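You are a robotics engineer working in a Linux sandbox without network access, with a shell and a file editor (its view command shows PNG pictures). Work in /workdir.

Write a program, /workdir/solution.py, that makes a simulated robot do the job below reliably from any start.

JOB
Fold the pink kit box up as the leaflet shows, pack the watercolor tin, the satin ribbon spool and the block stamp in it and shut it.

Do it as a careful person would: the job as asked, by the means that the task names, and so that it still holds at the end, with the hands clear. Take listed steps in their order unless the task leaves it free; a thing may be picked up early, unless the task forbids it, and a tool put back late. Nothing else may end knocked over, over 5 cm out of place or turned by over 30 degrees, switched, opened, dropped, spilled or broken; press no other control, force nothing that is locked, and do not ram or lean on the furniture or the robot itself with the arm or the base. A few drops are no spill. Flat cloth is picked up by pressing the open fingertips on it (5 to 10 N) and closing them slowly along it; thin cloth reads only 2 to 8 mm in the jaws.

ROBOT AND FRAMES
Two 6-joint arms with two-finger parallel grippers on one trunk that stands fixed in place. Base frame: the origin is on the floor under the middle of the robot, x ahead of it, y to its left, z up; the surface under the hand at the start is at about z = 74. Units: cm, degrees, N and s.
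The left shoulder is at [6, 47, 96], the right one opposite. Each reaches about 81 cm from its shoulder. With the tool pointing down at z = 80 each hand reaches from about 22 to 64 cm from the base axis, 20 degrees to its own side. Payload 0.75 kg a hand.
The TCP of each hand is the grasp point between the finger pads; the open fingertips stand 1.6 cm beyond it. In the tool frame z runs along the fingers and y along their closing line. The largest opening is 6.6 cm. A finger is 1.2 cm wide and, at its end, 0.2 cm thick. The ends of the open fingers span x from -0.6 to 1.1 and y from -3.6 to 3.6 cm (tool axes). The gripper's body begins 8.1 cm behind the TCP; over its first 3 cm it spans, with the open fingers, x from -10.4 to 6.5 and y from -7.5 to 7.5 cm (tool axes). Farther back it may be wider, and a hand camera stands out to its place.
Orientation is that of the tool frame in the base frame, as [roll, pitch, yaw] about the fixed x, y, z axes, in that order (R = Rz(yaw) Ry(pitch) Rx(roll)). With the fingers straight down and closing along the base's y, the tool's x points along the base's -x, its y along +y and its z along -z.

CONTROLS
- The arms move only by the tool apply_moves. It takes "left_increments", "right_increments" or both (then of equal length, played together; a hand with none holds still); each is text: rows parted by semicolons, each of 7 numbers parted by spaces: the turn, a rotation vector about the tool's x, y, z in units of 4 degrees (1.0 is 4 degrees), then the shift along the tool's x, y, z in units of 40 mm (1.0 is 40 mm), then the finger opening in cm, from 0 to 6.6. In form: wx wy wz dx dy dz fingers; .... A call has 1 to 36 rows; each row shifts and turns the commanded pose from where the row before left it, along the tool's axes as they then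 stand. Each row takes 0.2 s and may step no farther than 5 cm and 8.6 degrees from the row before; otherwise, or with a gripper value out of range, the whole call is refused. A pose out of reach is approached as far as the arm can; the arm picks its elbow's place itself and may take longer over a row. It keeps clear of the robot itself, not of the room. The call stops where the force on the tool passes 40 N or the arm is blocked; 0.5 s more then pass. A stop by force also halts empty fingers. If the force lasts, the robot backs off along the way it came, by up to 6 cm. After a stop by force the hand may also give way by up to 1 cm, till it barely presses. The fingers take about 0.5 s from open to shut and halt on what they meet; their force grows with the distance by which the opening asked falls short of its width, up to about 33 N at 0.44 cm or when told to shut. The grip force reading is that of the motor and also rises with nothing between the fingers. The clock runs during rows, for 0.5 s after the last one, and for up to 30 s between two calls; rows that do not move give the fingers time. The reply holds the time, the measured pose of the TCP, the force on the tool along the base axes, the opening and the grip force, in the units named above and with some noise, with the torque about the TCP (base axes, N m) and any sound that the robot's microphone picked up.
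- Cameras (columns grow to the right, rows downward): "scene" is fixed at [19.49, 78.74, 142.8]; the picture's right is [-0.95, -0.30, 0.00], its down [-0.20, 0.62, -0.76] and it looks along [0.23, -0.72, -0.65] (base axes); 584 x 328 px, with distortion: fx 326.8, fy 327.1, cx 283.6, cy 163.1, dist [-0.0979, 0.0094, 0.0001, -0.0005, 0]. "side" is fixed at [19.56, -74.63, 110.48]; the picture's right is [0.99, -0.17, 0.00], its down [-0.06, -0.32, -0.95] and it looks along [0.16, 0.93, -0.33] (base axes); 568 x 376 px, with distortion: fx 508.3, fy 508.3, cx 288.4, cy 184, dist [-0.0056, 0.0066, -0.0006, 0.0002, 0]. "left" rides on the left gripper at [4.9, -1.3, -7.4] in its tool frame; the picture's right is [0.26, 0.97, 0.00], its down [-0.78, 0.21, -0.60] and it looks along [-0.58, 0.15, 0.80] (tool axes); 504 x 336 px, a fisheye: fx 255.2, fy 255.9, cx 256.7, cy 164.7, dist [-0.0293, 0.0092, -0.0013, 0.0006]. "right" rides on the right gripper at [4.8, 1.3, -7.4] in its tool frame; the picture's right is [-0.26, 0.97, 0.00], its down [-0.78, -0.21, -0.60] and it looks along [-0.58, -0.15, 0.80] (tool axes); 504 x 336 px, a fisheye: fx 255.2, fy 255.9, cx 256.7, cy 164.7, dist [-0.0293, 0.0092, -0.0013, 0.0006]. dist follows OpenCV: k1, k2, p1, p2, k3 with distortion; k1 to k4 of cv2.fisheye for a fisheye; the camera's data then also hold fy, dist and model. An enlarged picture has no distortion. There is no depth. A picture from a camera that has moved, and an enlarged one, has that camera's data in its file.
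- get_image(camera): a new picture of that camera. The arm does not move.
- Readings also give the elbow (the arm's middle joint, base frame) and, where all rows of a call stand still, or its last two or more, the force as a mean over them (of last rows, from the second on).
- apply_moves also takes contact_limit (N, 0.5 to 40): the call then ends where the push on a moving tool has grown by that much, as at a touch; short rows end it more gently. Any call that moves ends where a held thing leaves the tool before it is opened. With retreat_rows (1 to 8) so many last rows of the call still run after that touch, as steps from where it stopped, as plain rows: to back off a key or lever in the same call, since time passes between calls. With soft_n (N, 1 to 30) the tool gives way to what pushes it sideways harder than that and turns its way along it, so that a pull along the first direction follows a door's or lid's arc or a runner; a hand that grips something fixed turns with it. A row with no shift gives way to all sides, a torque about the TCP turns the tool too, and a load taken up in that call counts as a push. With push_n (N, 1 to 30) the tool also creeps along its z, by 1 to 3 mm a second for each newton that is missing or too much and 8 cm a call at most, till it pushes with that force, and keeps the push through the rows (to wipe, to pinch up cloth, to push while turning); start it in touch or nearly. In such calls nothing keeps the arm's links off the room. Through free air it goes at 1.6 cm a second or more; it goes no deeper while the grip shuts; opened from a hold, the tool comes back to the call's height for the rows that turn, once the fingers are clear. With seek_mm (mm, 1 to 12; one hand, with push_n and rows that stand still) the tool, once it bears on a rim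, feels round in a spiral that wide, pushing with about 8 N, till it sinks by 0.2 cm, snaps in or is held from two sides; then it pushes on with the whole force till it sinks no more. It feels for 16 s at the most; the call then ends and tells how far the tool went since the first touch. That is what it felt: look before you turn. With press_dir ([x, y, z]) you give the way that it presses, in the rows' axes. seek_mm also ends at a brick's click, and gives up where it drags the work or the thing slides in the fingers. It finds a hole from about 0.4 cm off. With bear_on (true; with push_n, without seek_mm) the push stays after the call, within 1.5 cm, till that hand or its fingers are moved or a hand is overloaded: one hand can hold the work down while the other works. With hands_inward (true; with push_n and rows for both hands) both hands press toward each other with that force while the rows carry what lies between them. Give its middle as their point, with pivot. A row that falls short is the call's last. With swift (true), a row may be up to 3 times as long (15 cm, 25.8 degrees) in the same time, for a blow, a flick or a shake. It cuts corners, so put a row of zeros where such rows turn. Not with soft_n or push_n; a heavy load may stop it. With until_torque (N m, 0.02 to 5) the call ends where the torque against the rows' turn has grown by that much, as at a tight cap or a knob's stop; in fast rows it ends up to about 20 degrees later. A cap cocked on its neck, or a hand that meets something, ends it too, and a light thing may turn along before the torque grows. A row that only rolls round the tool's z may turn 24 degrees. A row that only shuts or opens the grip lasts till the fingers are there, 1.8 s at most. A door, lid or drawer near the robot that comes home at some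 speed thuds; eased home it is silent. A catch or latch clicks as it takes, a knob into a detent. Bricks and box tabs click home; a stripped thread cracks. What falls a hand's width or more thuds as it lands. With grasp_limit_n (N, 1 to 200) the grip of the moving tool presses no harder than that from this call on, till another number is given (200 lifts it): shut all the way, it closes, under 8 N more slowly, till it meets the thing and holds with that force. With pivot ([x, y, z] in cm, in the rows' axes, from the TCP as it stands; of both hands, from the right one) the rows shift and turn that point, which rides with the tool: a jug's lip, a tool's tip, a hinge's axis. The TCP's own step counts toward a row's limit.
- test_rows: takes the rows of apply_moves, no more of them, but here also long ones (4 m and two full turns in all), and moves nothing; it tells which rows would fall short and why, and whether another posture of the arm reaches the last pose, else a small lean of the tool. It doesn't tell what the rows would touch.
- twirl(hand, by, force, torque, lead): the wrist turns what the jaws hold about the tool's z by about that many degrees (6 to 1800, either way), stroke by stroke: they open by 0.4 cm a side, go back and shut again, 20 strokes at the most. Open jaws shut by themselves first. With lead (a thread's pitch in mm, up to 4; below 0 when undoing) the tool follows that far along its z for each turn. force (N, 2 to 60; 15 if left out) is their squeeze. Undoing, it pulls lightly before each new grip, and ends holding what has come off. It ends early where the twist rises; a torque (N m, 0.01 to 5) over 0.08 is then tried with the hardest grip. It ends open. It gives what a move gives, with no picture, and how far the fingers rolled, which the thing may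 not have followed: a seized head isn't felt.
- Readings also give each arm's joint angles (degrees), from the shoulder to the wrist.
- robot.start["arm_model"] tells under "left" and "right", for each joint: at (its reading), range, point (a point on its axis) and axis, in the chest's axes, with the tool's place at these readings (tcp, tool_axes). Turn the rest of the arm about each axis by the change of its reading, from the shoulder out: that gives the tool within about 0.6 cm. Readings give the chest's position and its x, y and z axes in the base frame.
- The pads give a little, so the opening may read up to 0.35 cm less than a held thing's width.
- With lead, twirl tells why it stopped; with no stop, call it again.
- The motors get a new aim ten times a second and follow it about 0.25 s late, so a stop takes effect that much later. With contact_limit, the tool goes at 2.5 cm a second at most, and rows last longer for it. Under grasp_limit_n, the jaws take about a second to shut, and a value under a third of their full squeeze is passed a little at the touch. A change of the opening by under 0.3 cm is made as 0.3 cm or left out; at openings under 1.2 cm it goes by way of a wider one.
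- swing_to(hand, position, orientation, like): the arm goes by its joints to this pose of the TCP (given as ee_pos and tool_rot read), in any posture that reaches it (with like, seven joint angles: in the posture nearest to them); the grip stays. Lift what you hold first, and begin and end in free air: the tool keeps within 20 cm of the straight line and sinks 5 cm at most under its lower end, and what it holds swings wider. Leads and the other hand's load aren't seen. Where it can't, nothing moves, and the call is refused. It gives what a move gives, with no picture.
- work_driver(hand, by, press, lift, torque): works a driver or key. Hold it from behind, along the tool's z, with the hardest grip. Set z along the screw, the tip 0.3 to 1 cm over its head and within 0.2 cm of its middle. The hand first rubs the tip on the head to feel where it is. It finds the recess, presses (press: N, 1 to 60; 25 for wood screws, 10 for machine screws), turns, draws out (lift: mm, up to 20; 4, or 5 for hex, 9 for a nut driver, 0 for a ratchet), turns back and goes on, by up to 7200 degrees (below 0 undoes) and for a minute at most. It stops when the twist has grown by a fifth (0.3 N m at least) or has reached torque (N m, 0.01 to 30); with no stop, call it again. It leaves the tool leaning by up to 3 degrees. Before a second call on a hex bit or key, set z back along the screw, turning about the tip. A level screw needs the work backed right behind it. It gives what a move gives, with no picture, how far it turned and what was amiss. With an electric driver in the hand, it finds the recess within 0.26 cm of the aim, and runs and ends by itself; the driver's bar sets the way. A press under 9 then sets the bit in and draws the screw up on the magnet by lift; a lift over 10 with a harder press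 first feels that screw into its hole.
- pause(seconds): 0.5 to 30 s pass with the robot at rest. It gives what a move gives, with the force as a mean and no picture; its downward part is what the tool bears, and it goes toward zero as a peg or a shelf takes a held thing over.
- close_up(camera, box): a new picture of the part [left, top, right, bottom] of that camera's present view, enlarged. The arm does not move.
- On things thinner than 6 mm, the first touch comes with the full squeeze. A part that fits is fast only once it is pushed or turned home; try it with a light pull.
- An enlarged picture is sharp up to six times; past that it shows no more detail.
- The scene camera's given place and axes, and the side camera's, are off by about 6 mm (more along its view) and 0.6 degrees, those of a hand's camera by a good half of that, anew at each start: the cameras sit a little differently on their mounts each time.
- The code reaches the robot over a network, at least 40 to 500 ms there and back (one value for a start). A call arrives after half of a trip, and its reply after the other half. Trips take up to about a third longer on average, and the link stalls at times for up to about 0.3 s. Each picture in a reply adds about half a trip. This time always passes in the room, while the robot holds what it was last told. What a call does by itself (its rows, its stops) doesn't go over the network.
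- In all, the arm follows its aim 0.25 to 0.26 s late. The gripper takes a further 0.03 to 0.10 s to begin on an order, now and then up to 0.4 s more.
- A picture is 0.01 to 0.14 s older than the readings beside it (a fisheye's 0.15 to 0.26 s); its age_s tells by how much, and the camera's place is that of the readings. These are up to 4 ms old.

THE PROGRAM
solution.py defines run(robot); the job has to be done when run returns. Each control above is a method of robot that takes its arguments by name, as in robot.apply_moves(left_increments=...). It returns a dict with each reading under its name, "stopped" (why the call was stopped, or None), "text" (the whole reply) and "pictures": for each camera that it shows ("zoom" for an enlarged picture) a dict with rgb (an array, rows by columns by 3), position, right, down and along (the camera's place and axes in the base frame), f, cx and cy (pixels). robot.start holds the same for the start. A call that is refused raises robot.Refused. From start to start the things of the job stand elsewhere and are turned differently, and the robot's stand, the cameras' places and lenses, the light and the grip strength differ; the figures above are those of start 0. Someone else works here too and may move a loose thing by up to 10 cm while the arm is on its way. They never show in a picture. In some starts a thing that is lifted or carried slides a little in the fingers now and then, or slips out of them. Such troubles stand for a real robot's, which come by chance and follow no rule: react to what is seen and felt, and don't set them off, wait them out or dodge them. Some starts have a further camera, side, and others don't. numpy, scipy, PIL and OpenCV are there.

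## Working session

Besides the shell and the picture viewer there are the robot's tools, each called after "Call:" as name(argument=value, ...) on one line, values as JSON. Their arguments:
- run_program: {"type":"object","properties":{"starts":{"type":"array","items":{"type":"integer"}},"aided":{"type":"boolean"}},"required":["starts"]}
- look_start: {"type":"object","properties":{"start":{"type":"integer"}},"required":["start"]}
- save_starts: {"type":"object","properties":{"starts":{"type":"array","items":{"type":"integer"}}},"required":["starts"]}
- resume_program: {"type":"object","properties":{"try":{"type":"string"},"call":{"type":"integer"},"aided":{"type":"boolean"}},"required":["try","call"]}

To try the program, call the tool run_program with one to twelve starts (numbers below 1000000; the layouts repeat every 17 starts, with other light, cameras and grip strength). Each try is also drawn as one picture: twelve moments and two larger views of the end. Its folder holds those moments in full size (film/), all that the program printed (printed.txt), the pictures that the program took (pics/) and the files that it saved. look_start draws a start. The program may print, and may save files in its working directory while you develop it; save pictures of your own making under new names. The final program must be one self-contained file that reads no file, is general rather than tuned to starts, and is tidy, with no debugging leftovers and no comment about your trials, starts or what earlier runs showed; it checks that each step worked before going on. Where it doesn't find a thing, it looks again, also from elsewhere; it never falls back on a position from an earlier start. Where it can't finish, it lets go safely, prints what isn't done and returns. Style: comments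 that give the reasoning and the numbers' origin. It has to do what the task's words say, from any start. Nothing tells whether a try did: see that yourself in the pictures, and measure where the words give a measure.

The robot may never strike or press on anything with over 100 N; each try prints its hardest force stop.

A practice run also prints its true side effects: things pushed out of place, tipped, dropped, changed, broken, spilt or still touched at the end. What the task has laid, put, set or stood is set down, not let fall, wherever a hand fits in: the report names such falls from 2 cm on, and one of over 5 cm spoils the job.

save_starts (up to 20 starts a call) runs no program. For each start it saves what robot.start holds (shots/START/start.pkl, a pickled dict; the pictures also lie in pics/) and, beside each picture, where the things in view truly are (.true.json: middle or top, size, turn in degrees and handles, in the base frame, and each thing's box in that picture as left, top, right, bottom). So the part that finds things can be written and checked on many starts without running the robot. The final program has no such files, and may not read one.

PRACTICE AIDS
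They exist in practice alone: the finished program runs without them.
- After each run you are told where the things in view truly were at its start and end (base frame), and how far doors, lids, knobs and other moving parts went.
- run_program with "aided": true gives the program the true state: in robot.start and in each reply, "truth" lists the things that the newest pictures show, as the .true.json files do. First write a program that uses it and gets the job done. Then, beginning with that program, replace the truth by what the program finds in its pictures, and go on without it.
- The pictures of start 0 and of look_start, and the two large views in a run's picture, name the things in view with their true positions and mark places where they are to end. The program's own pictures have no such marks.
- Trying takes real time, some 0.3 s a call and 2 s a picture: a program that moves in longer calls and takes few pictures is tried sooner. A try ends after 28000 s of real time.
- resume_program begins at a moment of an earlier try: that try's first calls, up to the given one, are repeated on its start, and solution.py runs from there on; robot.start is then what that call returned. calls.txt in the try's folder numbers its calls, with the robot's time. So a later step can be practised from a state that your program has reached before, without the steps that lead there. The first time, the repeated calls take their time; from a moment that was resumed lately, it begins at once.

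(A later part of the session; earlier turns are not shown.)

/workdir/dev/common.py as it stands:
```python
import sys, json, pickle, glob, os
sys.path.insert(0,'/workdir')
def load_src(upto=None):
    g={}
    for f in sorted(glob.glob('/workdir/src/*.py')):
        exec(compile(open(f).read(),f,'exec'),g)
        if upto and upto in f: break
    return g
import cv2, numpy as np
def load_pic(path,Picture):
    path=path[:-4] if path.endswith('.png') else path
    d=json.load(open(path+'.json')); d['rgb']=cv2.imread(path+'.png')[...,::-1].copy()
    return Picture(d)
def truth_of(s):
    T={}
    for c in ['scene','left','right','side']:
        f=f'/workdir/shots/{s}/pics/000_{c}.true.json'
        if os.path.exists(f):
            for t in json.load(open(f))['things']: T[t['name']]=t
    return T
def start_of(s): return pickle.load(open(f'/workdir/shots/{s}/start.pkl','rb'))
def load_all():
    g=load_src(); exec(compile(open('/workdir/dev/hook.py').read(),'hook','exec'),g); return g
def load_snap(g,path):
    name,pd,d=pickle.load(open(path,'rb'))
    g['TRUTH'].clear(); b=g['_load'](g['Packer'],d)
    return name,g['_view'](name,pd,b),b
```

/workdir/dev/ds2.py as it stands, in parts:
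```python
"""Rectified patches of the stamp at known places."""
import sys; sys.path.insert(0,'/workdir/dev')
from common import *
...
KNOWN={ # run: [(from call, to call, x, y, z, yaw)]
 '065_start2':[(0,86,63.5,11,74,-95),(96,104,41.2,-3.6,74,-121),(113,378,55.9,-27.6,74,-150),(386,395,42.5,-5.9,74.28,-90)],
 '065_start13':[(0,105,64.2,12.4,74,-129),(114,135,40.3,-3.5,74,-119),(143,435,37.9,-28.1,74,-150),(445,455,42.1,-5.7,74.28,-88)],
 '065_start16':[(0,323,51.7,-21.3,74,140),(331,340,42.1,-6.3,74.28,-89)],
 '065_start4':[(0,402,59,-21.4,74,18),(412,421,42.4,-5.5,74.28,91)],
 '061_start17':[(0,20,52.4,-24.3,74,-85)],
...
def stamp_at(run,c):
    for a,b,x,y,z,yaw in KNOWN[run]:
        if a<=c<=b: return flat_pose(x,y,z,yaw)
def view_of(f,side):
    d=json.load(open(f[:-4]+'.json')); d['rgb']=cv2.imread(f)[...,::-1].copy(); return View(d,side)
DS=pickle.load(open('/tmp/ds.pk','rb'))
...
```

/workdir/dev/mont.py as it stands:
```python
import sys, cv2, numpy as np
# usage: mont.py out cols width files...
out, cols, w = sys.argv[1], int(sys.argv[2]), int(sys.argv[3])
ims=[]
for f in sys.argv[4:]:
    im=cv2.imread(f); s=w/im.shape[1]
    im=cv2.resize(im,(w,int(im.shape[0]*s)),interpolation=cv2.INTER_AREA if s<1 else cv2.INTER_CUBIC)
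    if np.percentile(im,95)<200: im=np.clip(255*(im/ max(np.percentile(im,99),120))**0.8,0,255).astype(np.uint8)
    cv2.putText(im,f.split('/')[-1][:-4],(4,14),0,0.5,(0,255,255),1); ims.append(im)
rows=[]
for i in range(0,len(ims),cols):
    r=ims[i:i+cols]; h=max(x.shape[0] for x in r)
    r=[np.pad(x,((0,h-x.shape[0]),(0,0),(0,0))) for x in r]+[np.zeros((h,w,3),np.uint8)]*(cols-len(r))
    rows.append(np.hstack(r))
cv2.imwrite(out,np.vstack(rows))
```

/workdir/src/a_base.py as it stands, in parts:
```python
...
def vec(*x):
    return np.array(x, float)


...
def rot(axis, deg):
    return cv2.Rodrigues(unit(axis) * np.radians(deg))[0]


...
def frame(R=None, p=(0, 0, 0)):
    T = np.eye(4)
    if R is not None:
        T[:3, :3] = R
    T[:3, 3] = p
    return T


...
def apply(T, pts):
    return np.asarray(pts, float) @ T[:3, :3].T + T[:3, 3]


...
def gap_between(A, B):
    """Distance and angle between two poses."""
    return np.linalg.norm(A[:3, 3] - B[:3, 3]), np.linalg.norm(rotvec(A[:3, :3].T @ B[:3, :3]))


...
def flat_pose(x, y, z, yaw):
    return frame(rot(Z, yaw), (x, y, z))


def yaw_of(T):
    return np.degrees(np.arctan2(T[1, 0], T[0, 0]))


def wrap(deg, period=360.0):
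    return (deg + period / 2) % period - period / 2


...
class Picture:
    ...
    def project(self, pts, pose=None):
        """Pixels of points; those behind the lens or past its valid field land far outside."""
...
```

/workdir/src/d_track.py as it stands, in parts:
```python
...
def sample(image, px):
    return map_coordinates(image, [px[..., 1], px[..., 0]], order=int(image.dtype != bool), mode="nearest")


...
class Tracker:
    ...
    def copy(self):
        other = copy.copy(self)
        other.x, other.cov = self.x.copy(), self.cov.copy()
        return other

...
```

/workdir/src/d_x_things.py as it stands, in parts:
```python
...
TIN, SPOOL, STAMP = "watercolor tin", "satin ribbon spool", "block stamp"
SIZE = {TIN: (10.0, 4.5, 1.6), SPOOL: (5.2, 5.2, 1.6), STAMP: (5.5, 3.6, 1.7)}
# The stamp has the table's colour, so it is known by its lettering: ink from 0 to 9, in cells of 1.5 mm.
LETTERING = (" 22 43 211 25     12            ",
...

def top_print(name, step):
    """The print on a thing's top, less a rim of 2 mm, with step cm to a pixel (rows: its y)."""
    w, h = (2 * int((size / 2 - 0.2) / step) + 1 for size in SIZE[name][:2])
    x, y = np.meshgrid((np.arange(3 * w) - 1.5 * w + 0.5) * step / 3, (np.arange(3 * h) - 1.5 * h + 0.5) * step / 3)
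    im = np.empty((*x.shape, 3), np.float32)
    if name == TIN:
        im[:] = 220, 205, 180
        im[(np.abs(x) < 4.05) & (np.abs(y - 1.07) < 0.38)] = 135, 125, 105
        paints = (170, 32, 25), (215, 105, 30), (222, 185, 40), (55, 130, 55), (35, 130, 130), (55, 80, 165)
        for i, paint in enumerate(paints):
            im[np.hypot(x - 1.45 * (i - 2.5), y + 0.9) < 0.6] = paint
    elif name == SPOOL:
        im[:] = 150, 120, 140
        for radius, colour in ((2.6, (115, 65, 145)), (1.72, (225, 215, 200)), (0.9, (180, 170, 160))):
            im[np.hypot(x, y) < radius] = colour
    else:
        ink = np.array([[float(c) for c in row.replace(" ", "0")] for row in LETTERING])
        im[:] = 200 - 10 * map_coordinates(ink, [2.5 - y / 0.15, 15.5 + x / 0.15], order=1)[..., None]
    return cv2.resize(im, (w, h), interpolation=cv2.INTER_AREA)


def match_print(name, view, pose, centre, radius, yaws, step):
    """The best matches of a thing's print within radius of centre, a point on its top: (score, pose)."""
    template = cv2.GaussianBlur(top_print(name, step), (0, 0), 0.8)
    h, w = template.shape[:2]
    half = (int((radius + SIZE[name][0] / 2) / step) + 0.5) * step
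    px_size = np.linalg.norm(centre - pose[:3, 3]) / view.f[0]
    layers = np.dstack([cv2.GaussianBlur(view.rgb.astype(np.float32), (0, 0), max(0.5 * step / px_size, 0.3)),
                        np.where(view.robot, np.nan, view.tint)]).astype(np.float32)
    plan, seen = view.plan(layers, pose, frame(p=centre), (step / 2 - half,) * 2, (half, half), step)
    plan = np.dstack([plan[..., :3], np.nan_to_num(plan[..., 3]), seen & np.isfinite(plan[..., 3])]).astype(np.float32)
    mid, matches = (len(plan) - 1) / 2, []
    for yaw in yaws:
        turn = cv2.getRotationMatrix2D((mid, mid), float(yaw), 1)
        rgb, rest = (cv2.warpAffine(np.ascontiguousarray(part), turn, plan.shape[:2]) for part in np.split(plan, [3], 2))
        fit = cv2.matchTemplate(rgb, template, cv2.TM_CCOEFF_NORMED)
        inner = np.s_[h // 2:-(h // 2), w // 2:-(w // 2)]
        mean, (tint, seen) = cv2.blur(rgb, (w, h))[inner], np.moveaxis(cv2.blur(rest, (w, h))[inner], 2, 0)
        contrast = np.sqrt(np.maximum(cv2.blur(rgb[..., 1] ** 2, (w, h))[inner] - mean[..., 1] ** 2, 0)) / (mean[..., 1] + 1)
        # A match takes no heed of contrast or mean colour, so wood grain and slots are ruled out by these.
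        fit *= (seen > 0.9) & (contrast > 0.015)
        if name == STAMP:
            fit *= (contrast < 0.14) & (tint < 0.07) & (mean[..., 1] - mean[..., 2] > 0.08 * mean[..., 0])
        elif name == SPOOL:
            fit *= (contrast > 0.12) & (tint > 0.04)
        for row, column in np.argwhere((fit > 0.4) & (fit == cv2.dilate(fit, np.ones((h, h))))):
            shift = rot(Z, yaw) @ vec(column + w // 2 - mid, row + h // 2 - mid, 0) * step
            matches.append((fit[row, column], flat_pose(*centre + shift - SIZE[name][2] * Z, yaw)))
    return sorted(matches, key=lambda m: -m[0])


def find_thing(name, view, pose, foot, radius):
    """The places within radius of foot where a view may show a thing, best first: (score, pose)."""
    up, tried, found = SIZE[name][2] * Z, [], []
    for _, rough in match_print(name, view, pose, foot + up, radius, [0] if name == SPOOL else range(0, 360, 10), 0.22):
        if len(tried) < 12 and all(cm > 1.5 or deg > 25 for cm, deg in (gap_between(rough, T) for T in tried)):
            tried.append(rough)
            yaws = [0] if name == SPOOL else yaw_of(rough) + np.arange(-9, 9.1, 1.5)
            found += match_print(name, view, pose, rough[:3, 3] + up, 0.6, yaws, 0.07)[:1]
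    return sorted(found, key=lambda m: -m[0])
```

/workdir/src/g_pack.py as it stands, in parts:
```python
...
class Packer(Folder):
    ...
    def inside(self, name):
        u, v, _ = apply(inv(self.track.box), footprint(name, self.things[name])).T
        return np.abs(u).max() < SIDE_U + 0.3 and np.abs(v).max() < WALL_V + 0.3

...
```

```bash
cd /workdir && python3 - <<'E'
s=open('src/d_x_things.py').read()
s=s.replace('''# The stamp has the table's colour, so it is known by its lettering: ink from 0 to 9, in cells of 1.5 mm.''',
'''# The stamp has the table's colour, so it is known by the shade round its top and by its lettering:
# ink from 0 to 9, in cells of 1.5 mm.''')
s=s.replace('''def top_print(name, step):
    """The print on a thing's top, less a rim of 2 mm, with step cm to a pixel (rows: its y)."""
    w, h = (2 * int((size / 2 - 0.2) / step) + 1 for size in SIZE[name][:2])''',
'''def top_print(name, step, rim):
    """The print on a thing's top and rim cm beyond it, with step cm to a pixel (rows: its y)."""
    w, h = (2 * int((size / 2 + rim) / step) + 1 for size in SIZE[name][:2])''')
s=s.replace('''order=1)[..., None]
''','''order=1)[..., None]
        im[(np.abs(x) > SIZE[name][0] / 2) | (np.abs(y) > SIZE[name][1] / 2)] = 160
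''')
a=s.index('def match_print')
s=s[:a]+'''def match_print(name, view, pose, centre, radius, yaws, step, rim=-0.2):
    """The best matches of a thing's print within radius of centre, a point on its top: (score, pose)."""
    blur = max(0.8 * step, 0.1)
    template = cv2.GaussianBlur(top_print(name, step, rim), (0, 0), blur / step)
    h, w = template.shape[:2]
    half = (int((radius + SIZE[name][0] / 2 + 0.5) / step) + 0.5) * step
    px_size = np.linalg.norm(centre - pose[:3, 3]) / view.f[0]
    layers = np.dstack([cv2.GaussianBlur(view.rgb.astype(np.float32), (0, 0), max(0.8 * blur / px_size, 0.3)),
                        np.where(view.robot, np.nan, view.tint)]).astype(np.float32)
    plan, seen = view.plan(layers, pose, frame(p=centre), (step / 2 - half,) * 2, (half, half), step)
    plan = np.dstack([plan[..., :3], np.nan_to_num(plan[..., 3]), seen & np.isfinite(plan[..., 3])]).astype(np.float32)
    mid, matches = (len(plan) - 1) / 2, []
    for yaw in yaws:
        turn = cv2.getRotationMatrix2D((mid, mid), float(yaw), 1)
        rgb, rest = (cv2.warpAffine(np.ascontiguousarray(part), turn, plan.shape[:2]) for part in np.split(plan, [3], 2))
        fit = cv2.matchTemplate(rgb, template, cv2.TM_CCOEFF_NORMED)
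        inner = np.s_[h // 2:-(h // 2), w // 2:-(w // 2)]
        mean, (tint, seen) = cv2.blur(rgb, (w, h))[inner], np.moveaxis(cv2.blur(rest, (w, h))[inner], 2, 0)
        contrast = np.sqrt(np.maximum(cv2.blur(rgb[..., 1] ** 2, (w, h))[inner] - mean[..., 1] ** 2, 0)) / (mean[..., 1] + 1)
        # A match takes no heed of contrast or mean colour, so wood grain and slots are ruled out by these.
        fit *= (seen > 0.9) & (contrast > 0.012)
        if name == STAMP:
            fit *= (tint < 0.12) & (mean[..., 1] - mean[..., 2] > 0.08 * mean[..., 0])
        elif name == SPOOL:
            fit *= (contrast > 0.12) & (tint > 0.04)
        for row, column in np.argwhere((fit > 0.4) & (fit == cv2.dilate(fit, np.ones((h, h))))):
            shift = rot(Z, yaw) @ vec(column + w // 2 - mid, row + h // 2 - mid, 0) * step
            if np.linalg.norm(shift) < 1.5 * radius:
                matches.append((fit[row, column], flat_pose(*centre + shift - SIZE[name][2] * Z, yaw)))
    return sorted(matches, key=lambda m: -m[0])


def find_thing(name, view, pose, foot, radius):
    """The places within radius of foot where a view may show a thing, best first: (score, pose)."""
    up, tried, found = SIZE[name][2] * Z, [], []
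    yaws, rim = [0] if name == SPOOL else range(0, 360, 10), 0.35 if name == STAMP else -0.2
    for first, rough in match_print(name, view, pose, foot + up, radius, yaws, 0.22, rim):
        if len(tried) < 8 and all(cm > 1.5 or deg > 25 for cm, deg in (gap_between(rough, T) for T in tried)):
            tried.append(rough)
            yaws = [0] if name == SPOOL else yaw_of(rough) + np.arange(-9, 9.1, 1.5)
            found += [((first + score) / 2, T) for score, T in match_print(name, view, pose, rough[:3, 3] + up, 0.5, yaws, 0.07)[:1]]
    return sorted(found, key=lambda m: -m[0])
'''
open('src/d_x_things.py','w').write(s)
E
cat > dev/ds6.py <<'E'
import sys; sys.path.insert(0,'/workdir/dev')
from ds2 import *
import re
OTHER={}
for run in KNOWN:
    s=int(run.split('start')[1])%17; t=truth_of(s); txt=open('/workdir/runs/%s/printed.txt'%run).read()
    for n in (TIN,SPOOL):
        P=[t[n]['centre'][:2]] if n in t else []
        P+=[[float(a),float(b)] for a,b in re.findall(n[-5:]+r'.*\(\[([-\d.]+), ([-\d.]+),',txt)]
        OTHER[run,n]=np.array(P)
name=dict(t=TIN,p=SPOOL,s=STAMP)[sys.argv[1]]
rows=[]; last=None; rng=np.random.default_rng(0); tiles=[]
for run,c,f,side,pose in DS:
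    T=stamp_at(run,c)
    if T is None or run.startswith('065') and c>{'065_start2':395,'065_start13':455,'065_start16':340,'065_start4':421}[run]: continue
    if last is not None and np.allclose(last,pose,atol=0.5): continue
    last=pose
    P=T[None,:2,3] if name==STAMP else OTHER[run,name]
    d=np.linalg.norm(np.c_[P,[74]*len(P)]-pose[:3,3],axis=1).min()
    if rng.random()>(0.1 if d>36 else 0.7 if name==STAMP else 0.4): continue
    v=view_of(f,side); m=find_thing(name,v,pose,vec(48,-12,74),34)
    err=lambda Q: np.linalg.norm(P-Q[:2,3],axis=1).min()
    true=[x for x in m if err(x[1])<1.5]; false=[x for x in m if err(x[1])>=1.5]
    px=v.project(apply(T,[(x,y,1.7) for x in(-2.7,2.7) for y in (-1.8,1.8)]),pose)
    vis=v.inside(px).all() and not sample(v.robot,px).any() if name==STAMP else bool(true)
    rows.append((d,vis,true[0][0] if true else 0,false[0][0] if false else 0, abs(wrap(yaw_of(true[0][1])-yaw_of(T),180)) if true and name==STAMP else 0))
    for lab,x in (('T',true[0] if true else (0,T)),('F',false[0] if false else None)):
        if x and (lab=='T' and vis and x[0]<0.75 and d<40 or lab=='F' and x[0]>0.6):
            im,_=v.plan(v.rgb,pose,x[1]@frame(p=1.7*Z),(-6,-4.5),(6,4.5),0.0667); im=im[::-1,:,::-1].copy()
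            cv2.putText(im,'%s %s %d %s %.0f %.2f'%(lab,run[9:],c,side[0],np.linalg.norm(x[1][:3,3]-pose[:3,3]),x[0]),(2,12),0,0.4,(255,0,0),1); tiles.append(im)
R=np.array(rows,float)
for lo,hi in ((0,26),(26,40),(40,99)):
    r=R[(R[:,0]>lo)&(R[:,0]<=hi)]
    if (r[:,1]>0).any(): print(name,lo,len(r),'true',np.percentile(r[r[:,1]>0,2],[0,5,15,50]).round(2),'false',np.percentile(r[:,3],[50,90,100]).round(2),'yaw',np.percentile(r[:,4],[90,100]))
tiles=tiles[:32]; tiles+=[tiles[0]*0]*(-len(tiles)%8)
cv2.imwrite('/workdir/pics/m%s.png'%sys.argv[1],np.vstack([np.hstack(tiles[i:i+8]) for i in range(0,len(tiles),8)]))
E
(python3 dev/ds6.py s &  (python3 dev/ds6.py t; python3 dev/ds6.py p); wait); python3 dev/mont.py pics/m.png 1 1440 pics/ms.png $(ls pics/mt.png pics/mp.png 2>/dev/null)
```

```text
watercolor tin 0 68 true [0.43 0.58 0.61 0.72] false [0.   0.48 0.51] yaw [0. 0.]
watercolor tin 26 44 true [0.68 0.78 0.89 0.93] false [0.42 0.48 0.52] yaw [0. 0.]
watercolor tin 40 21 true [0.56 0.61 0.7  0.77] false [0.43 0.46 0.5 ] yaw [0. 0.]
satin ribbon spool 0 65 true [0.47 0.51 0.68 0.9 ] false [0.   0.46 0.57] yaw [0. 0.]
satin ribbon spool 26 68 true [0.54 0.59 0.66 0.8 ] false [0.   0.52 0.59] yaw [0. 0.]
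satin ribbon spool 40 10 true [0.77 0.77 0.78 0.84] false [0.   0.44 0.45] yaw [0. 0.]
block stamp 0 97 true [0.51 0.62 0.71 0.77] false [0.   0.55 0.62] yaw [0.7 4. ]
block stamp 26 71 true [0.58 0.65 0.77 0.86] false [0.5  0.59 0.66] yaw [0.5 1.5]
block stamp 40 30 true [0.   0.   0.   0.69] false [0.   0.59 0.63] yaw [1.6 3. ]
```

View /workdir/pics/m.png

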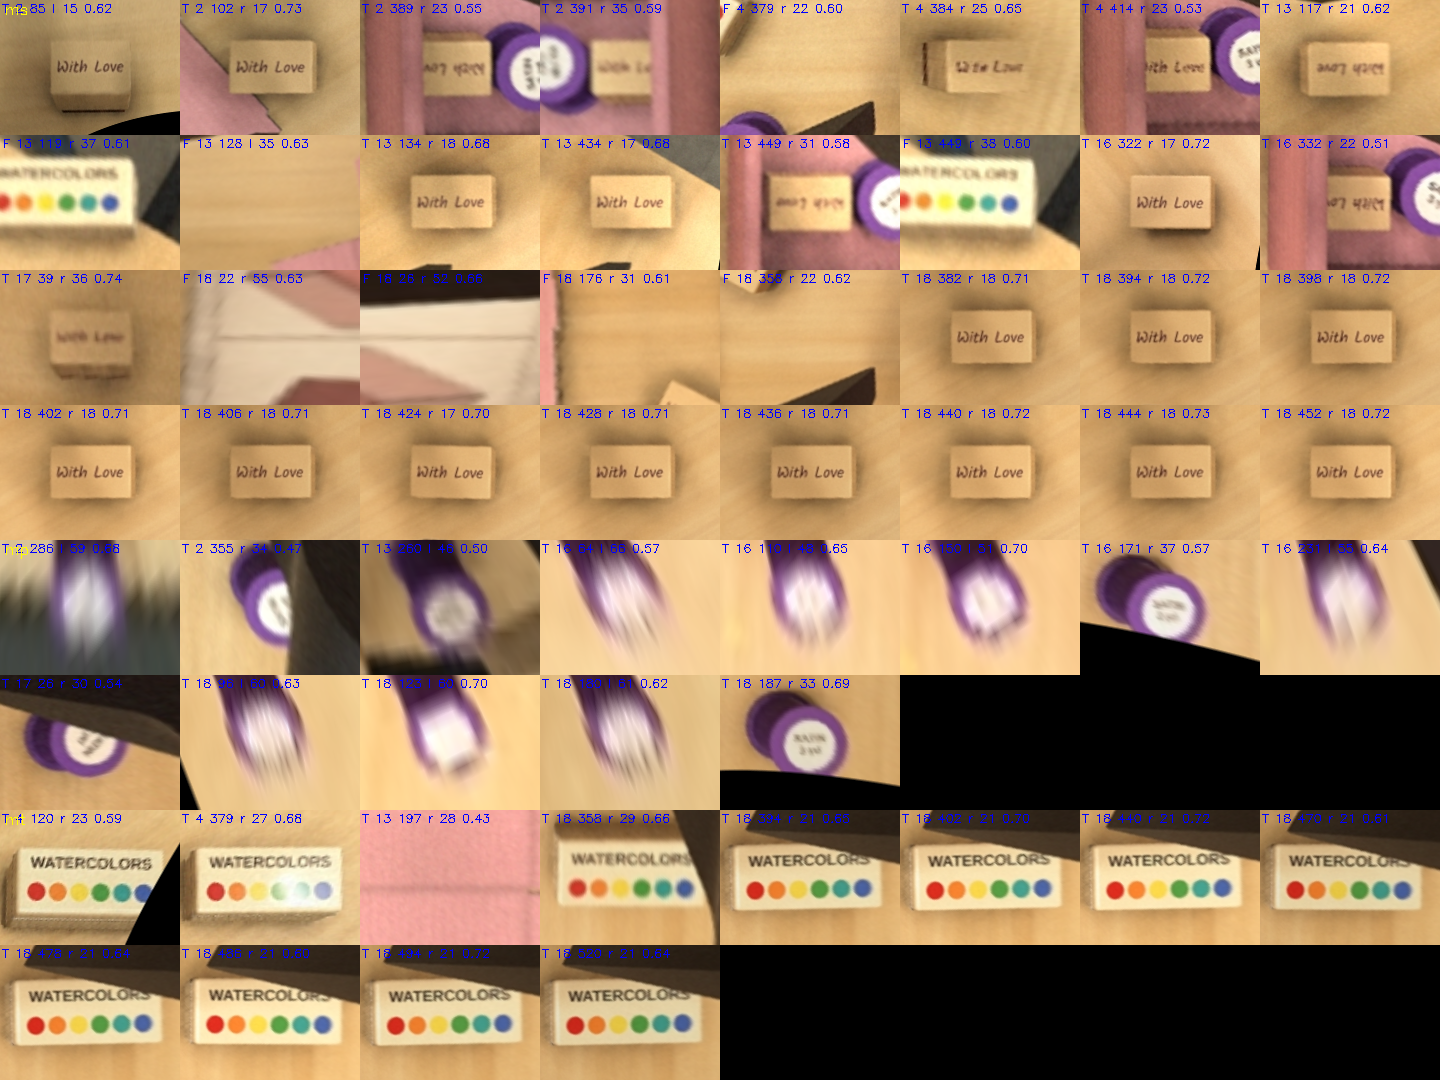

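```bash
cd /workdir && python3 - <<'E'
s=open('src/d_x_things.py').read()
s=s.replace('''def top_print(name, step, rim):
    """The print on a thing's top and rim cm beyond it, with step cm to a pixel (rows: its y)."""
    w, h = (2 * int((size / 2 + rim) / step) + 1 for size in SIZE[name][:2])''',
'''def top_print(name, step):
    """The look of a thing's top, with step cm to a pixel (rows: its y)."""
    w, h = (2 * int((size / 2 + (0.5 if name == STAMP else -0.2)) / step) + 1 for size in SIZE[name][:2])''')
a=s.index('def match_print')
s=s[:a]+'''def match_print(name, view, pose, centre, radius, yaws, step):
    """The best matches of a thing's print within radius of centre, a point on its top: (score, pose)."""
    def telling(im):        # the stamp's print is faint beside the hand's shadow, which a high pass takes out
        if name != STAMP:
            return im
        return im[..., 1] / (cv2.GaussianBlur(im[..., 1], (0, 0), 0.45 / step, borderType=cv2.BORDER_REPLICATE) + 5)
    blur = max(0.6 * step, 0.1)
    template = telling(cv2.GaussianBlur(top_print(name, step), (0, 0), blur / step))
    h, w = template.shape[:2]
    half = (int((radius + SIZE[name][0] / 2 + 0.7) / step) + 0.5) * step
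    px_size = np.linalg.norm(centre - pose[:3, 3]) / view.f[0]
    layers = np.dstack([cv2.GaussianBlur(view.rgb.astype(np.float32), (0, 0), max(0.8 * blur / px_size, 0.3)),
                        np.where(view.robot, np.nan, view.tint)]).astype(np.float32)
    plan, seen = view.plan(layers, pose, frame(p=centre), (step / 2 - half,) * 2, (half, half), step)
    plan = np.dstack([plan[..., :3], np.nan_to_num(plan[..., 3]), seen & np.isfinite(plan[..., 3])]).astype(np.float32)
    mid, matches = (len(plan) - 1) / 2, []
    for yaw in yaws:
        turn = cv2.getRotationMatrix2D((mid, mid), float(yaw), 1)
        rgb, rest = (cv2.warpAffine(np.ascontiguousarray(part), turn, plan.shape[:2]) for part in np.split(plan, [3], 2))
        fit = cv2.matchTemplate(telling(rgb), template, cv2.TM_CCOEFF_NORMED)
        inner = np.s_[h // 2:-(h // 2), w // 2:-(w // 2)]
        mean, (tint, seen) = cv2.blur(rgb, (w, h))[inner], np.moveaxis(cv2.blur(rest, (w, h))[inner], 2, 0)
        contrast = np.sqrt(np.maximum(cv2.blur(rgb[..., 1] ** 2, (w, h))[inner] - mean[..., 1] ** 2, 0)) / (mean[..., 1] + 1)
        # A match takes no heed of contrast or mean colour, so wood grain and slots are ruled out by these.
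        fit *= (seen > 0.9) & (contrast > 0.025)
        if name == STAMP:
            fit *= (tint < 0.13) & (mean[..., 1] - mean[..., 2] > 0.08 * mean[..., 0])
        elif name == SPOOL:
            fit *= (contrast > 0.12) & (tint > 0.04)
        for row, column in np.argwhere((fit > 0.35) & (fit == cv2.dilate(fit, np.ones((h, h))))):
            shift = rot(Z, yaw) @ vec(column + w // 2 - mid, row + h // 2 - mid, 0) * step
            matches.append((fit[row, column], flat_pose(*centre + shift - SIZE[name][2] * Z, yaw)))
    return sorted(matches, key=lambda m: -m[0])


def find_thing(name, view, pose, foot, radius):
    """The places within radius of foot where a view may show a thing, best first: (score, pose)."""
    up, tried, found = SIZE[name][2] * Z, [], []
    for _, rough in match_print(name, view, pose, foot + up, radius, [0] if name == SPOOL else range(0, 360, 10), 0.2):
        if len(tried) < 8 and all(cm > 1.5 or deg > 25 for cm, deg in (gap_between(rough, T) for T in tried)):
            tried.append(rough)
            yaws = [0] if name == SPOOL else yaw_of(rough) + np.arange(-9, 9.1, 1.5)
            found += match_print(name, view, pose, rough[:3, 3] + up, 0.3, yaws, 0.07)[:1]
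    return sorted(found, key=lambda m: -m[0])
'''
open('src/d_x_things.py','w').write(s)
E
sed -i "s/x\[0\]<0.75 and d<40 or lab=='F' and x\[0\]>0.6/x[0]<0.68 and d<40 or lab=='F' and x[0]>0.52/" dev/ds6.py; rm pics/m[tp].png
(python3 dev/ds6.py s &  (python3 dev/ds6.py t; python3 dev/ds6.py p); wait)
```

```text
block stamp 0 97 true [0.46 0.48 0.52 0.55] false [0.46 0.51 0.58] yaw [1.5 2.5]
block stamp 26 71 true [0.   0.15 0.44 0.53] false [0.45 0.5  0.59] yaw [1.5 4. ]
block stamp 40 30 true [0. 0. 0. 0.] false [0.48 0.51 0.53] yaw [1.3 6. ]
watercolor tin 0 68 true [0.36 0.36 0.48 0.72] false [0.39 0.51 0.53] yaw [0. 0.]
watercolor tin 26 44 true [0.35 0.36 0.48 0.93] false [0.41 0.46 0.5 ] yaw [0. 0.]
watercolor tin 40 21 true [0.69 0.72 0.77 0.81] false [0.41 0.46 0.49] yaw [0. 0.]
satin ribbon spool 0 65 true [0.44 0.49 0.69 0.91] false [0.37 0.46 0.55] yaw [0. 0.]
satin ribbon spool 26 68 true [0.4  0.57 0.67 0.8 ] false [0.42 0.51 0.57] yaw [0. 0.]
satin ribbon spool 40 10 true [0.78 0.78 0.78 0.84] false [0.38 0.43 0.44] yaw [0. 0.]
```

View /workdir/pics/ms.png

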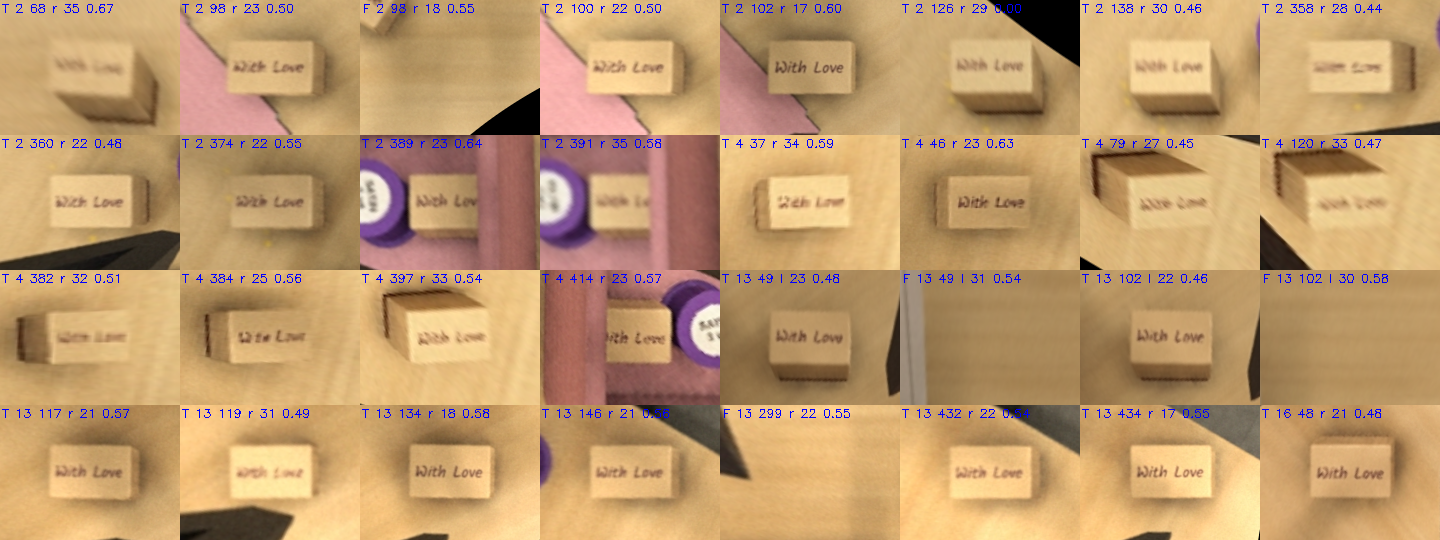

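```bash
cd /workdir && python3 - <<'E'
s=open('src/d_x_things.py').read()
s=s.replace("half = (int((radius + SIZE[name][0] / 2 + 0.7) / step) + 0.5) * step","half = (int((radius + 1) / step + np.hypot(h, w) / 2) + 0.5) * step")
s=s.replace('''    plan = np.dstack([plan[..., :3], np.nan_to_num(plan[..., 3]), seen & np.isfinite(plan[..., 3])]).astype(np.float32)
    mid, matches = (len(plan) - 1) / 2, []
''','''    marks = np.dstack([plan[..., 1], plan[..., 1] ** 2, np.nan_to_num(plan[..., 3]), seen & np.isfinite(plan[..., 3])])
    layers, mid, matches = (telling(plan[..., :3]), marks), (len(plan) - 1) / 2, []
''')
a=s.index("        rgb, rest = (cv2.warpAffine"); b=s.index("        for row, column in np.argwhere")
s=s[:a]+'''        image, marks = (cv2.warpAffine(np.float32(layer), turn, plan.shape[:2]) for layer in layers)
        fit = cv2.matchTemplate(image, template, cv2.TM_CCOEFF_NORMED)
        mean, square, tint, seen = np.moveaxis(cv2.blur(marks, (w, h))[h // 2:-(h // 2), w // 2:-(w // 2)], 2, 0)
        contrast = np.sqrt(np.maximum(square - mean ** 2, 0)) / (mean + 1)
        # A match takes no heed of contrast or mean colour, so wood grain and slots are ruled out by these.
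        fit *= (seen > 0.9) & {TIN: contrast > 0.06, STAMP: (contrast > 0.03) & (tint < 0.13),
                               SPOOL: (contrast > 0.12) & (tint > 0.04)}[name]
'''+s[b:]
s=s.replace("            matches.append((fit[row, column], flat_pose","            if np.linalg.norm(shift) < radius + 0.5:\n                matches.append((fit[row, column], flat_pose")
open('src/d_x_things.py','w').write(s)
E
(python3 dev/ds6.py s &  (python3 dev/ds6.py t); wait)
```

```text
block stamp 0 97 true [0.57 0.74 0.81 0.88] false [0.48 0.53 0.55] yaw [0.7 2. ]
block stamp 26 71 true [0.   0.22 0.66 0.8 ] false [0.48 0.53 0.59] yaw [1.  1.5]
block stamp 40 30 true [0.   0.   0.   0.58] false [0.48 0.52 0.55] yaw [1.5 2. ]
watercolor tin 0 68 true [0.61 0.62 0.64 0.74] false [0.37 0.51 0.53] yaw [0. 0.]
watercolor tin 26 44 true [0.35 0.36 0.48 0.93] false [0.37 0.46 0.5 ] yaw [0. 0.]
watercolor tin 40 21 true [0.69 0.72 0.77 0.81] false [0.36 0.45 0.49] yaw [0. 0.]
```

View /workdir/pics/ms.png

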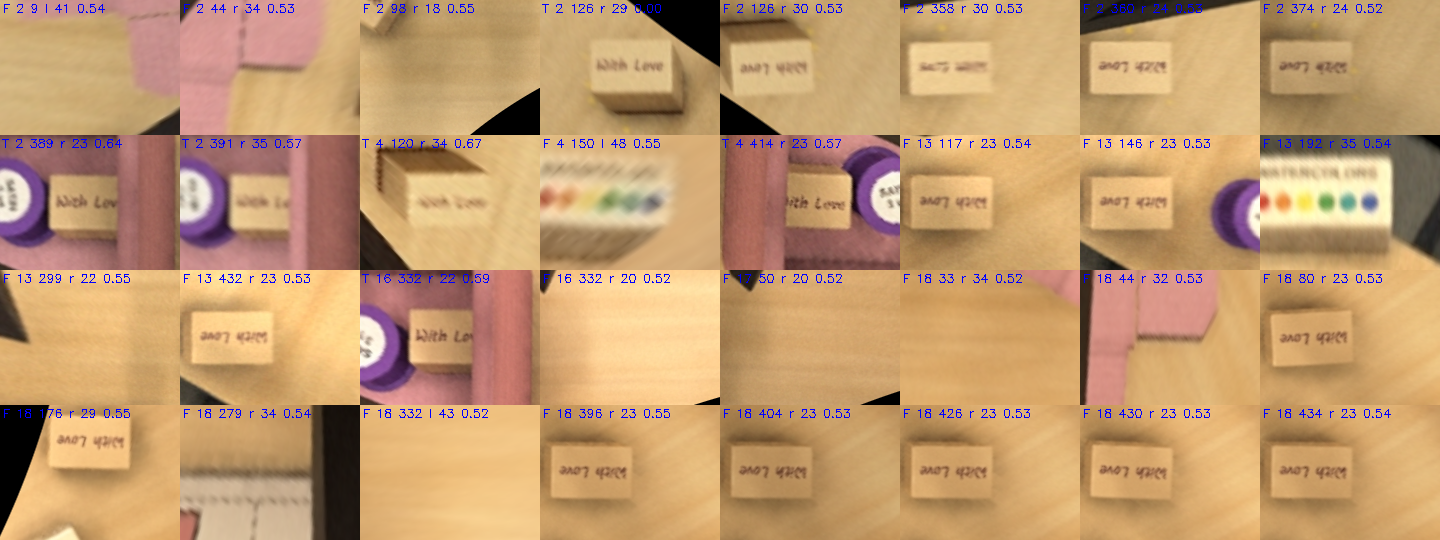

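```bash
cd /workdir && sed -i 's|borderType=cv2.BORDER_REPLICATE) + 5)$|borderType=cv2.BORDER_REPLICATE) + 5) - 1|' src/d_x_things.py && cat > dev/ds7.py <<'E'
import sys; sys.path.insert(0,'/workdir/dev')
from ds2 import *
for run in list(KNOWN)[int(sys.argv[1])::2]:
    T=stamp_at(run,0); out=[]
    for r,c,f,side,pose in DS:
        if r==run and 29<=c<=44 and (pose[2,3]>98):
            v=view_of(f,side); m=find_thing(STAMP,v,pose,vec(48,-12,74),34)
            t=[x[0] for x in m if gap_between(x[1],T)[0]<2.5]; fl=[x[0] for x in m if gap_between(x[1],T)[0]>=4]
            out.append('%d%s d%.0f %.2f/%.2f'%(c,side[0],np.linalg.norm(T[:3,3]-pose[:3,3]),max(t,default=0),max(fl,default=0)))
    print(run,T[:2,3],' | '.join(out))
E
(python3 dev/ds7.py 0 & python3 dev/ds7.py 1; wait)
```

```text
065_start2 [63.5 11. ] 33r d56 0.66/0.50 | 35r d47 0.42/0.45 | 37r d56 0.00/0.50 | 40l d49 0.00/0.51
065_start16 [ 51.7 -21.3] 33r d34 0.84/0.47 | 35r d28 0.00/0.46 | 37r d30 0.88/0.48 | 39r d38 0.81/0.49 | 42l d66 0.59/0.51
061_start17 [ 52.4 -24.3] 33r d35 0.83/0.48 | 35r d29 0.00/0.50 | 37r d29 0.86/0.44 | 39r d36 0.88/0.44 | 42l d68 0.67/0.47
056_start26 [ 49.  -33.3] 29r d36 0.79/0.48 | 31r d32 0.00/0.54 | 33r d28 0.00/0.59 | 36l d76 0.51/0.45
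065_start13 [64.2 12.4] 33r d50 0.81/0.51 | 35r d45 0.00/0.52 | 37r d55 0.00/0.56 | 39r d62 0.00/0.43 | 42l d49 0.00/0.51
065_start4 [ 59.  -21.4] 33r d41 0.74/0.49 | 35r d32 0.83/0.49 | 37r d34 0.83/0.50 | 40l d68 0.61/0.46
061_start18 [ 44.9 -19.6] 33r d30 0.84/0.52 | 35r d26 0.00/0.51 | 37r d30 0.00/0.52 | 39r d34 0.69/0.49 | 42l d62 0.68/0.48
056_start29 [ 56.1 -22.3] 33r d37 0.61/0.52 | 35r d30 0.65/0.46 | 37r d30 0.89/0.53 | 39r d39 0.86/0.50 | 42l d68 0.55/0.51
```

```bash
cd /workdir && sed -n '/MARK bend_lid/,/MARK crease/p' runs/065_start4/printed.txt | cut -c1-190; for s in 2 13 16; do sed -n '/MARK bend_lid/,/MARK crease/p' runs/065_start$s/printed.txt | grep over | cut -c1-150; done; grep -E "pinch|over side|\. ear" runs/065_start*/printed.txt | sed 's/runs.065_//; s/printed.txt: *//; s/box .*tilt 0//' | cut -c1-120
```

```text
MARK bend_lid_parts call 268 t=566.9 box [39.4, 5.4, 74.1] 1.0 tilt 0 
   . over wingR box [38.3, 5.1, 74.1] 9.0 tilt 0 back=0.0 lid=-0.1 wingR=85.7
   see[277] 0.36 [38.3, 5.1] 9.0 err [ 0.27 -1.1  -4.28] lid=-0.9 wingR=60.0 !! backearL 82 not 89, wingR 71 not 60
Trouble: the box cannot be made out
   TROUBLE at call 277 box [38.3, 5.1, 74.1] 9.0 tilt 0 
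   left tip [ 6.01 22.88  8.2 ] gap 6.36 F [-0.6 -0.1 -6.4] q [ 26.  27.  96.  -1.  60. -65.]
   right tip [-0.35 -7.54  1.77] gap 0.96 F [ 0.6  1.  12.4] q [52. 55. 55.  5. 70. 51.]
   see[291] 0.76 [38.3, 5.1] 9.0 err [ 0.31 -0.48 -0.9 ] back=8.7 !! backearL 83 not 89
   see[296] 0.71 [38.3, 5.1] 9.0 err [ 0.35 -0.44 -0.78]   
   see[306] 0.86 [39.6, 5.3] 1.0 err [ 0.4  -0.38 -0.57]  !! backearL 83 not 89
   . over wingR box [38.4, 4.7, 74.1] 8.0 tilt 0 back=0.0 lid=-0.0 wingR=85.0
   see[313] 0.75 [38.4, 4.7] 8.0 err [ 0.46 -0.49 -0.79] lid=-0.9 wingR=60.0 !! backearL 83 not 89
   . over wingR box [37.6, 4.5, 74.1] 14.0 tilt 0 lid=-0.0 wingR=89.6
   see[319] 0.71 [37.6, 4.5] 14.0 err [ 0.37 -0.49 -0.72] back=9.3? lid=-1.0 wingR=60.0  
Trouble: the fold wingR does not stay
   TROUBLE at call 319 box [37.6, 4.5, 74.1] 14.0 tilt 0 
   left tip [ 9.5  22.23  8.55] gap 6.36 F [ 0.5 -0.1 -6.2] q [ 28.  22. 103.  -1.  58. -57.]
   right tip [-0.18 -7.22  1.57] gap 1.08 F [ 3.4  4.1 11.1] q [51. 54. 57.  5. 70. 51.]
   see[336] 0.74 [37.6, 4.5] 13.0 err [ 0.38 -0.44  0.01]   
   see[346] 0.86 [39.4, 5.6] 0.0 err [ 0.37 -0.47 -0.04] back=7.9  
   . over wingR box [39.0, 5.5, 74.1] 3.0 tilt 0 back=-0.0 lid=-0.0 wingR=154.9
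   see[353] 0.79 [39.0, 5.5] 3.0 err [ 0.39 -0.48 -0.82] back=2.9? wingR=91.4  
   . over wingL box [39.1, 5.5, 74.1] 2.0 tilt 0 back=-0.0 wingL=159.9
   see[359] 0.90 [39.1, 5.5] 2.0 err [ 0.43 -0.47 -0.7 ] wingL=94.8  
MARK crease_wings call 359 t=773.3 box [39.1, 5.5, 74.2] 2.0 tilt 0 
   . over wingR box [40.2, 5.2, 74.2] -1.0 tilt 0 lid=0.0 wingR=164.0
   . over wingL box [40.2, 5.2, 74.2] -1.0 tilt 0 wingL=161.9
   . over wingR box [40.5, 4.9, 74.1] 0.0 tilt 0 lid=-0.0 wingR=170.5
   . over wingL box [40.5, 4.9, 74.1] 0.0 tilt 0 wingL=164.1
   . over wingR box [40.0, 4.9, 74.2] -1.0 tilt 0 lid=0.0 wingR=166.8
   . over wingL box [40.0, 4.9, 74.2] -1.0 tilt 0 wingL=162.2
start13/. pinch inner 6.26  rim=9.4 inner=39.1
start13/. pinch sideR 5.41  sideR=6.6
start13/. pinch sideR 6.02  sideR=45.7
start13/. pinch sideL 6.26  sideL=41.0
start13/. over sideR  sideR=160.4 frontearR=-75.8 backearR=-73.1
start13/. over sideL  sideL=160.6 frontearL=-76.4 backearL=-75.0
start13/. ear frontearR 2.14  sideR=88.7 frontearR=154.8
start13/. ear frontearL 2.21  sideL=91.5 frontearL=152.9
start13/. ear backearR 2.18  backearR=152.4
start13/. ear backearL 2.18  backearL=153.2
start16/. pinch inner 6.24  rim=8.7 inner=39.7
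start16/. pinch sideR 5.98  sideR=39.3
start16/. pinch sideL 6.27  sideL=41.2
start16/. over sideR  sideR=160.6 frontearR=-76.5 backearR=-75.0
start16/. over sideL  sideL=159.7 frontearL=-73.5 backearL=-73.5
start16/. ear frontearR 2.24  sideR=90.9 frontearR=151.4
start16/. ear frontearL 2.14  sideL=91.8 frontearL=152.6
start16/. ear backearR 2.35  backearR=149.6 inner=99.8
start16/. ear backearL 2.23  sideL=90.5 backearL=152.0
start2/. pinch inner 6.27  rim=8.5 inner=38.9
start2/. pinch sideR 6.0  sideR=38.7
start2/. pinch sideL 6.27  sideL=41.4
start2/. over sideR  sideR=160.4 frontearR=-75.8 backearR=-75.0
start2/. over sideL  sideL=160.2 frontearL=-75.2 backearL=-75.2
start2/. ear frontearR 2.24  sideR=88.8 frontearR=150.4
start2/. ear frontearL 2.2  sideL=89.6 frontearL=152.5
start2/. ear backearR 2.2  backearR=152.2
start2/. ear backearL 2.05  sideL=90.5 backearL=152.9
start4/. pinch inner 6.21  rim=9.4 inner=38.8
start4/. pinch sideR 5.97  sideR=38.8
start4/. pinch sideL 6.3  sideL=40.8
start4/. over sideR  sideR=160.4 frontearR=-75.9 backearR=-75.8
start4/. over sideL  sideL=159.3 frontearL=-72.4 backearL=-72.3
start4/. ear frontearR 2.25  sideR=84.7 frontearR=151.8
start4/. ear frontearL 2.25  sideL=92.7 frontearL=150.8
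start4/. ear backearR 2.28  backearR=153.4
start4/. ear backearL 2.16  sideL=90.9 backearL=155.1
```

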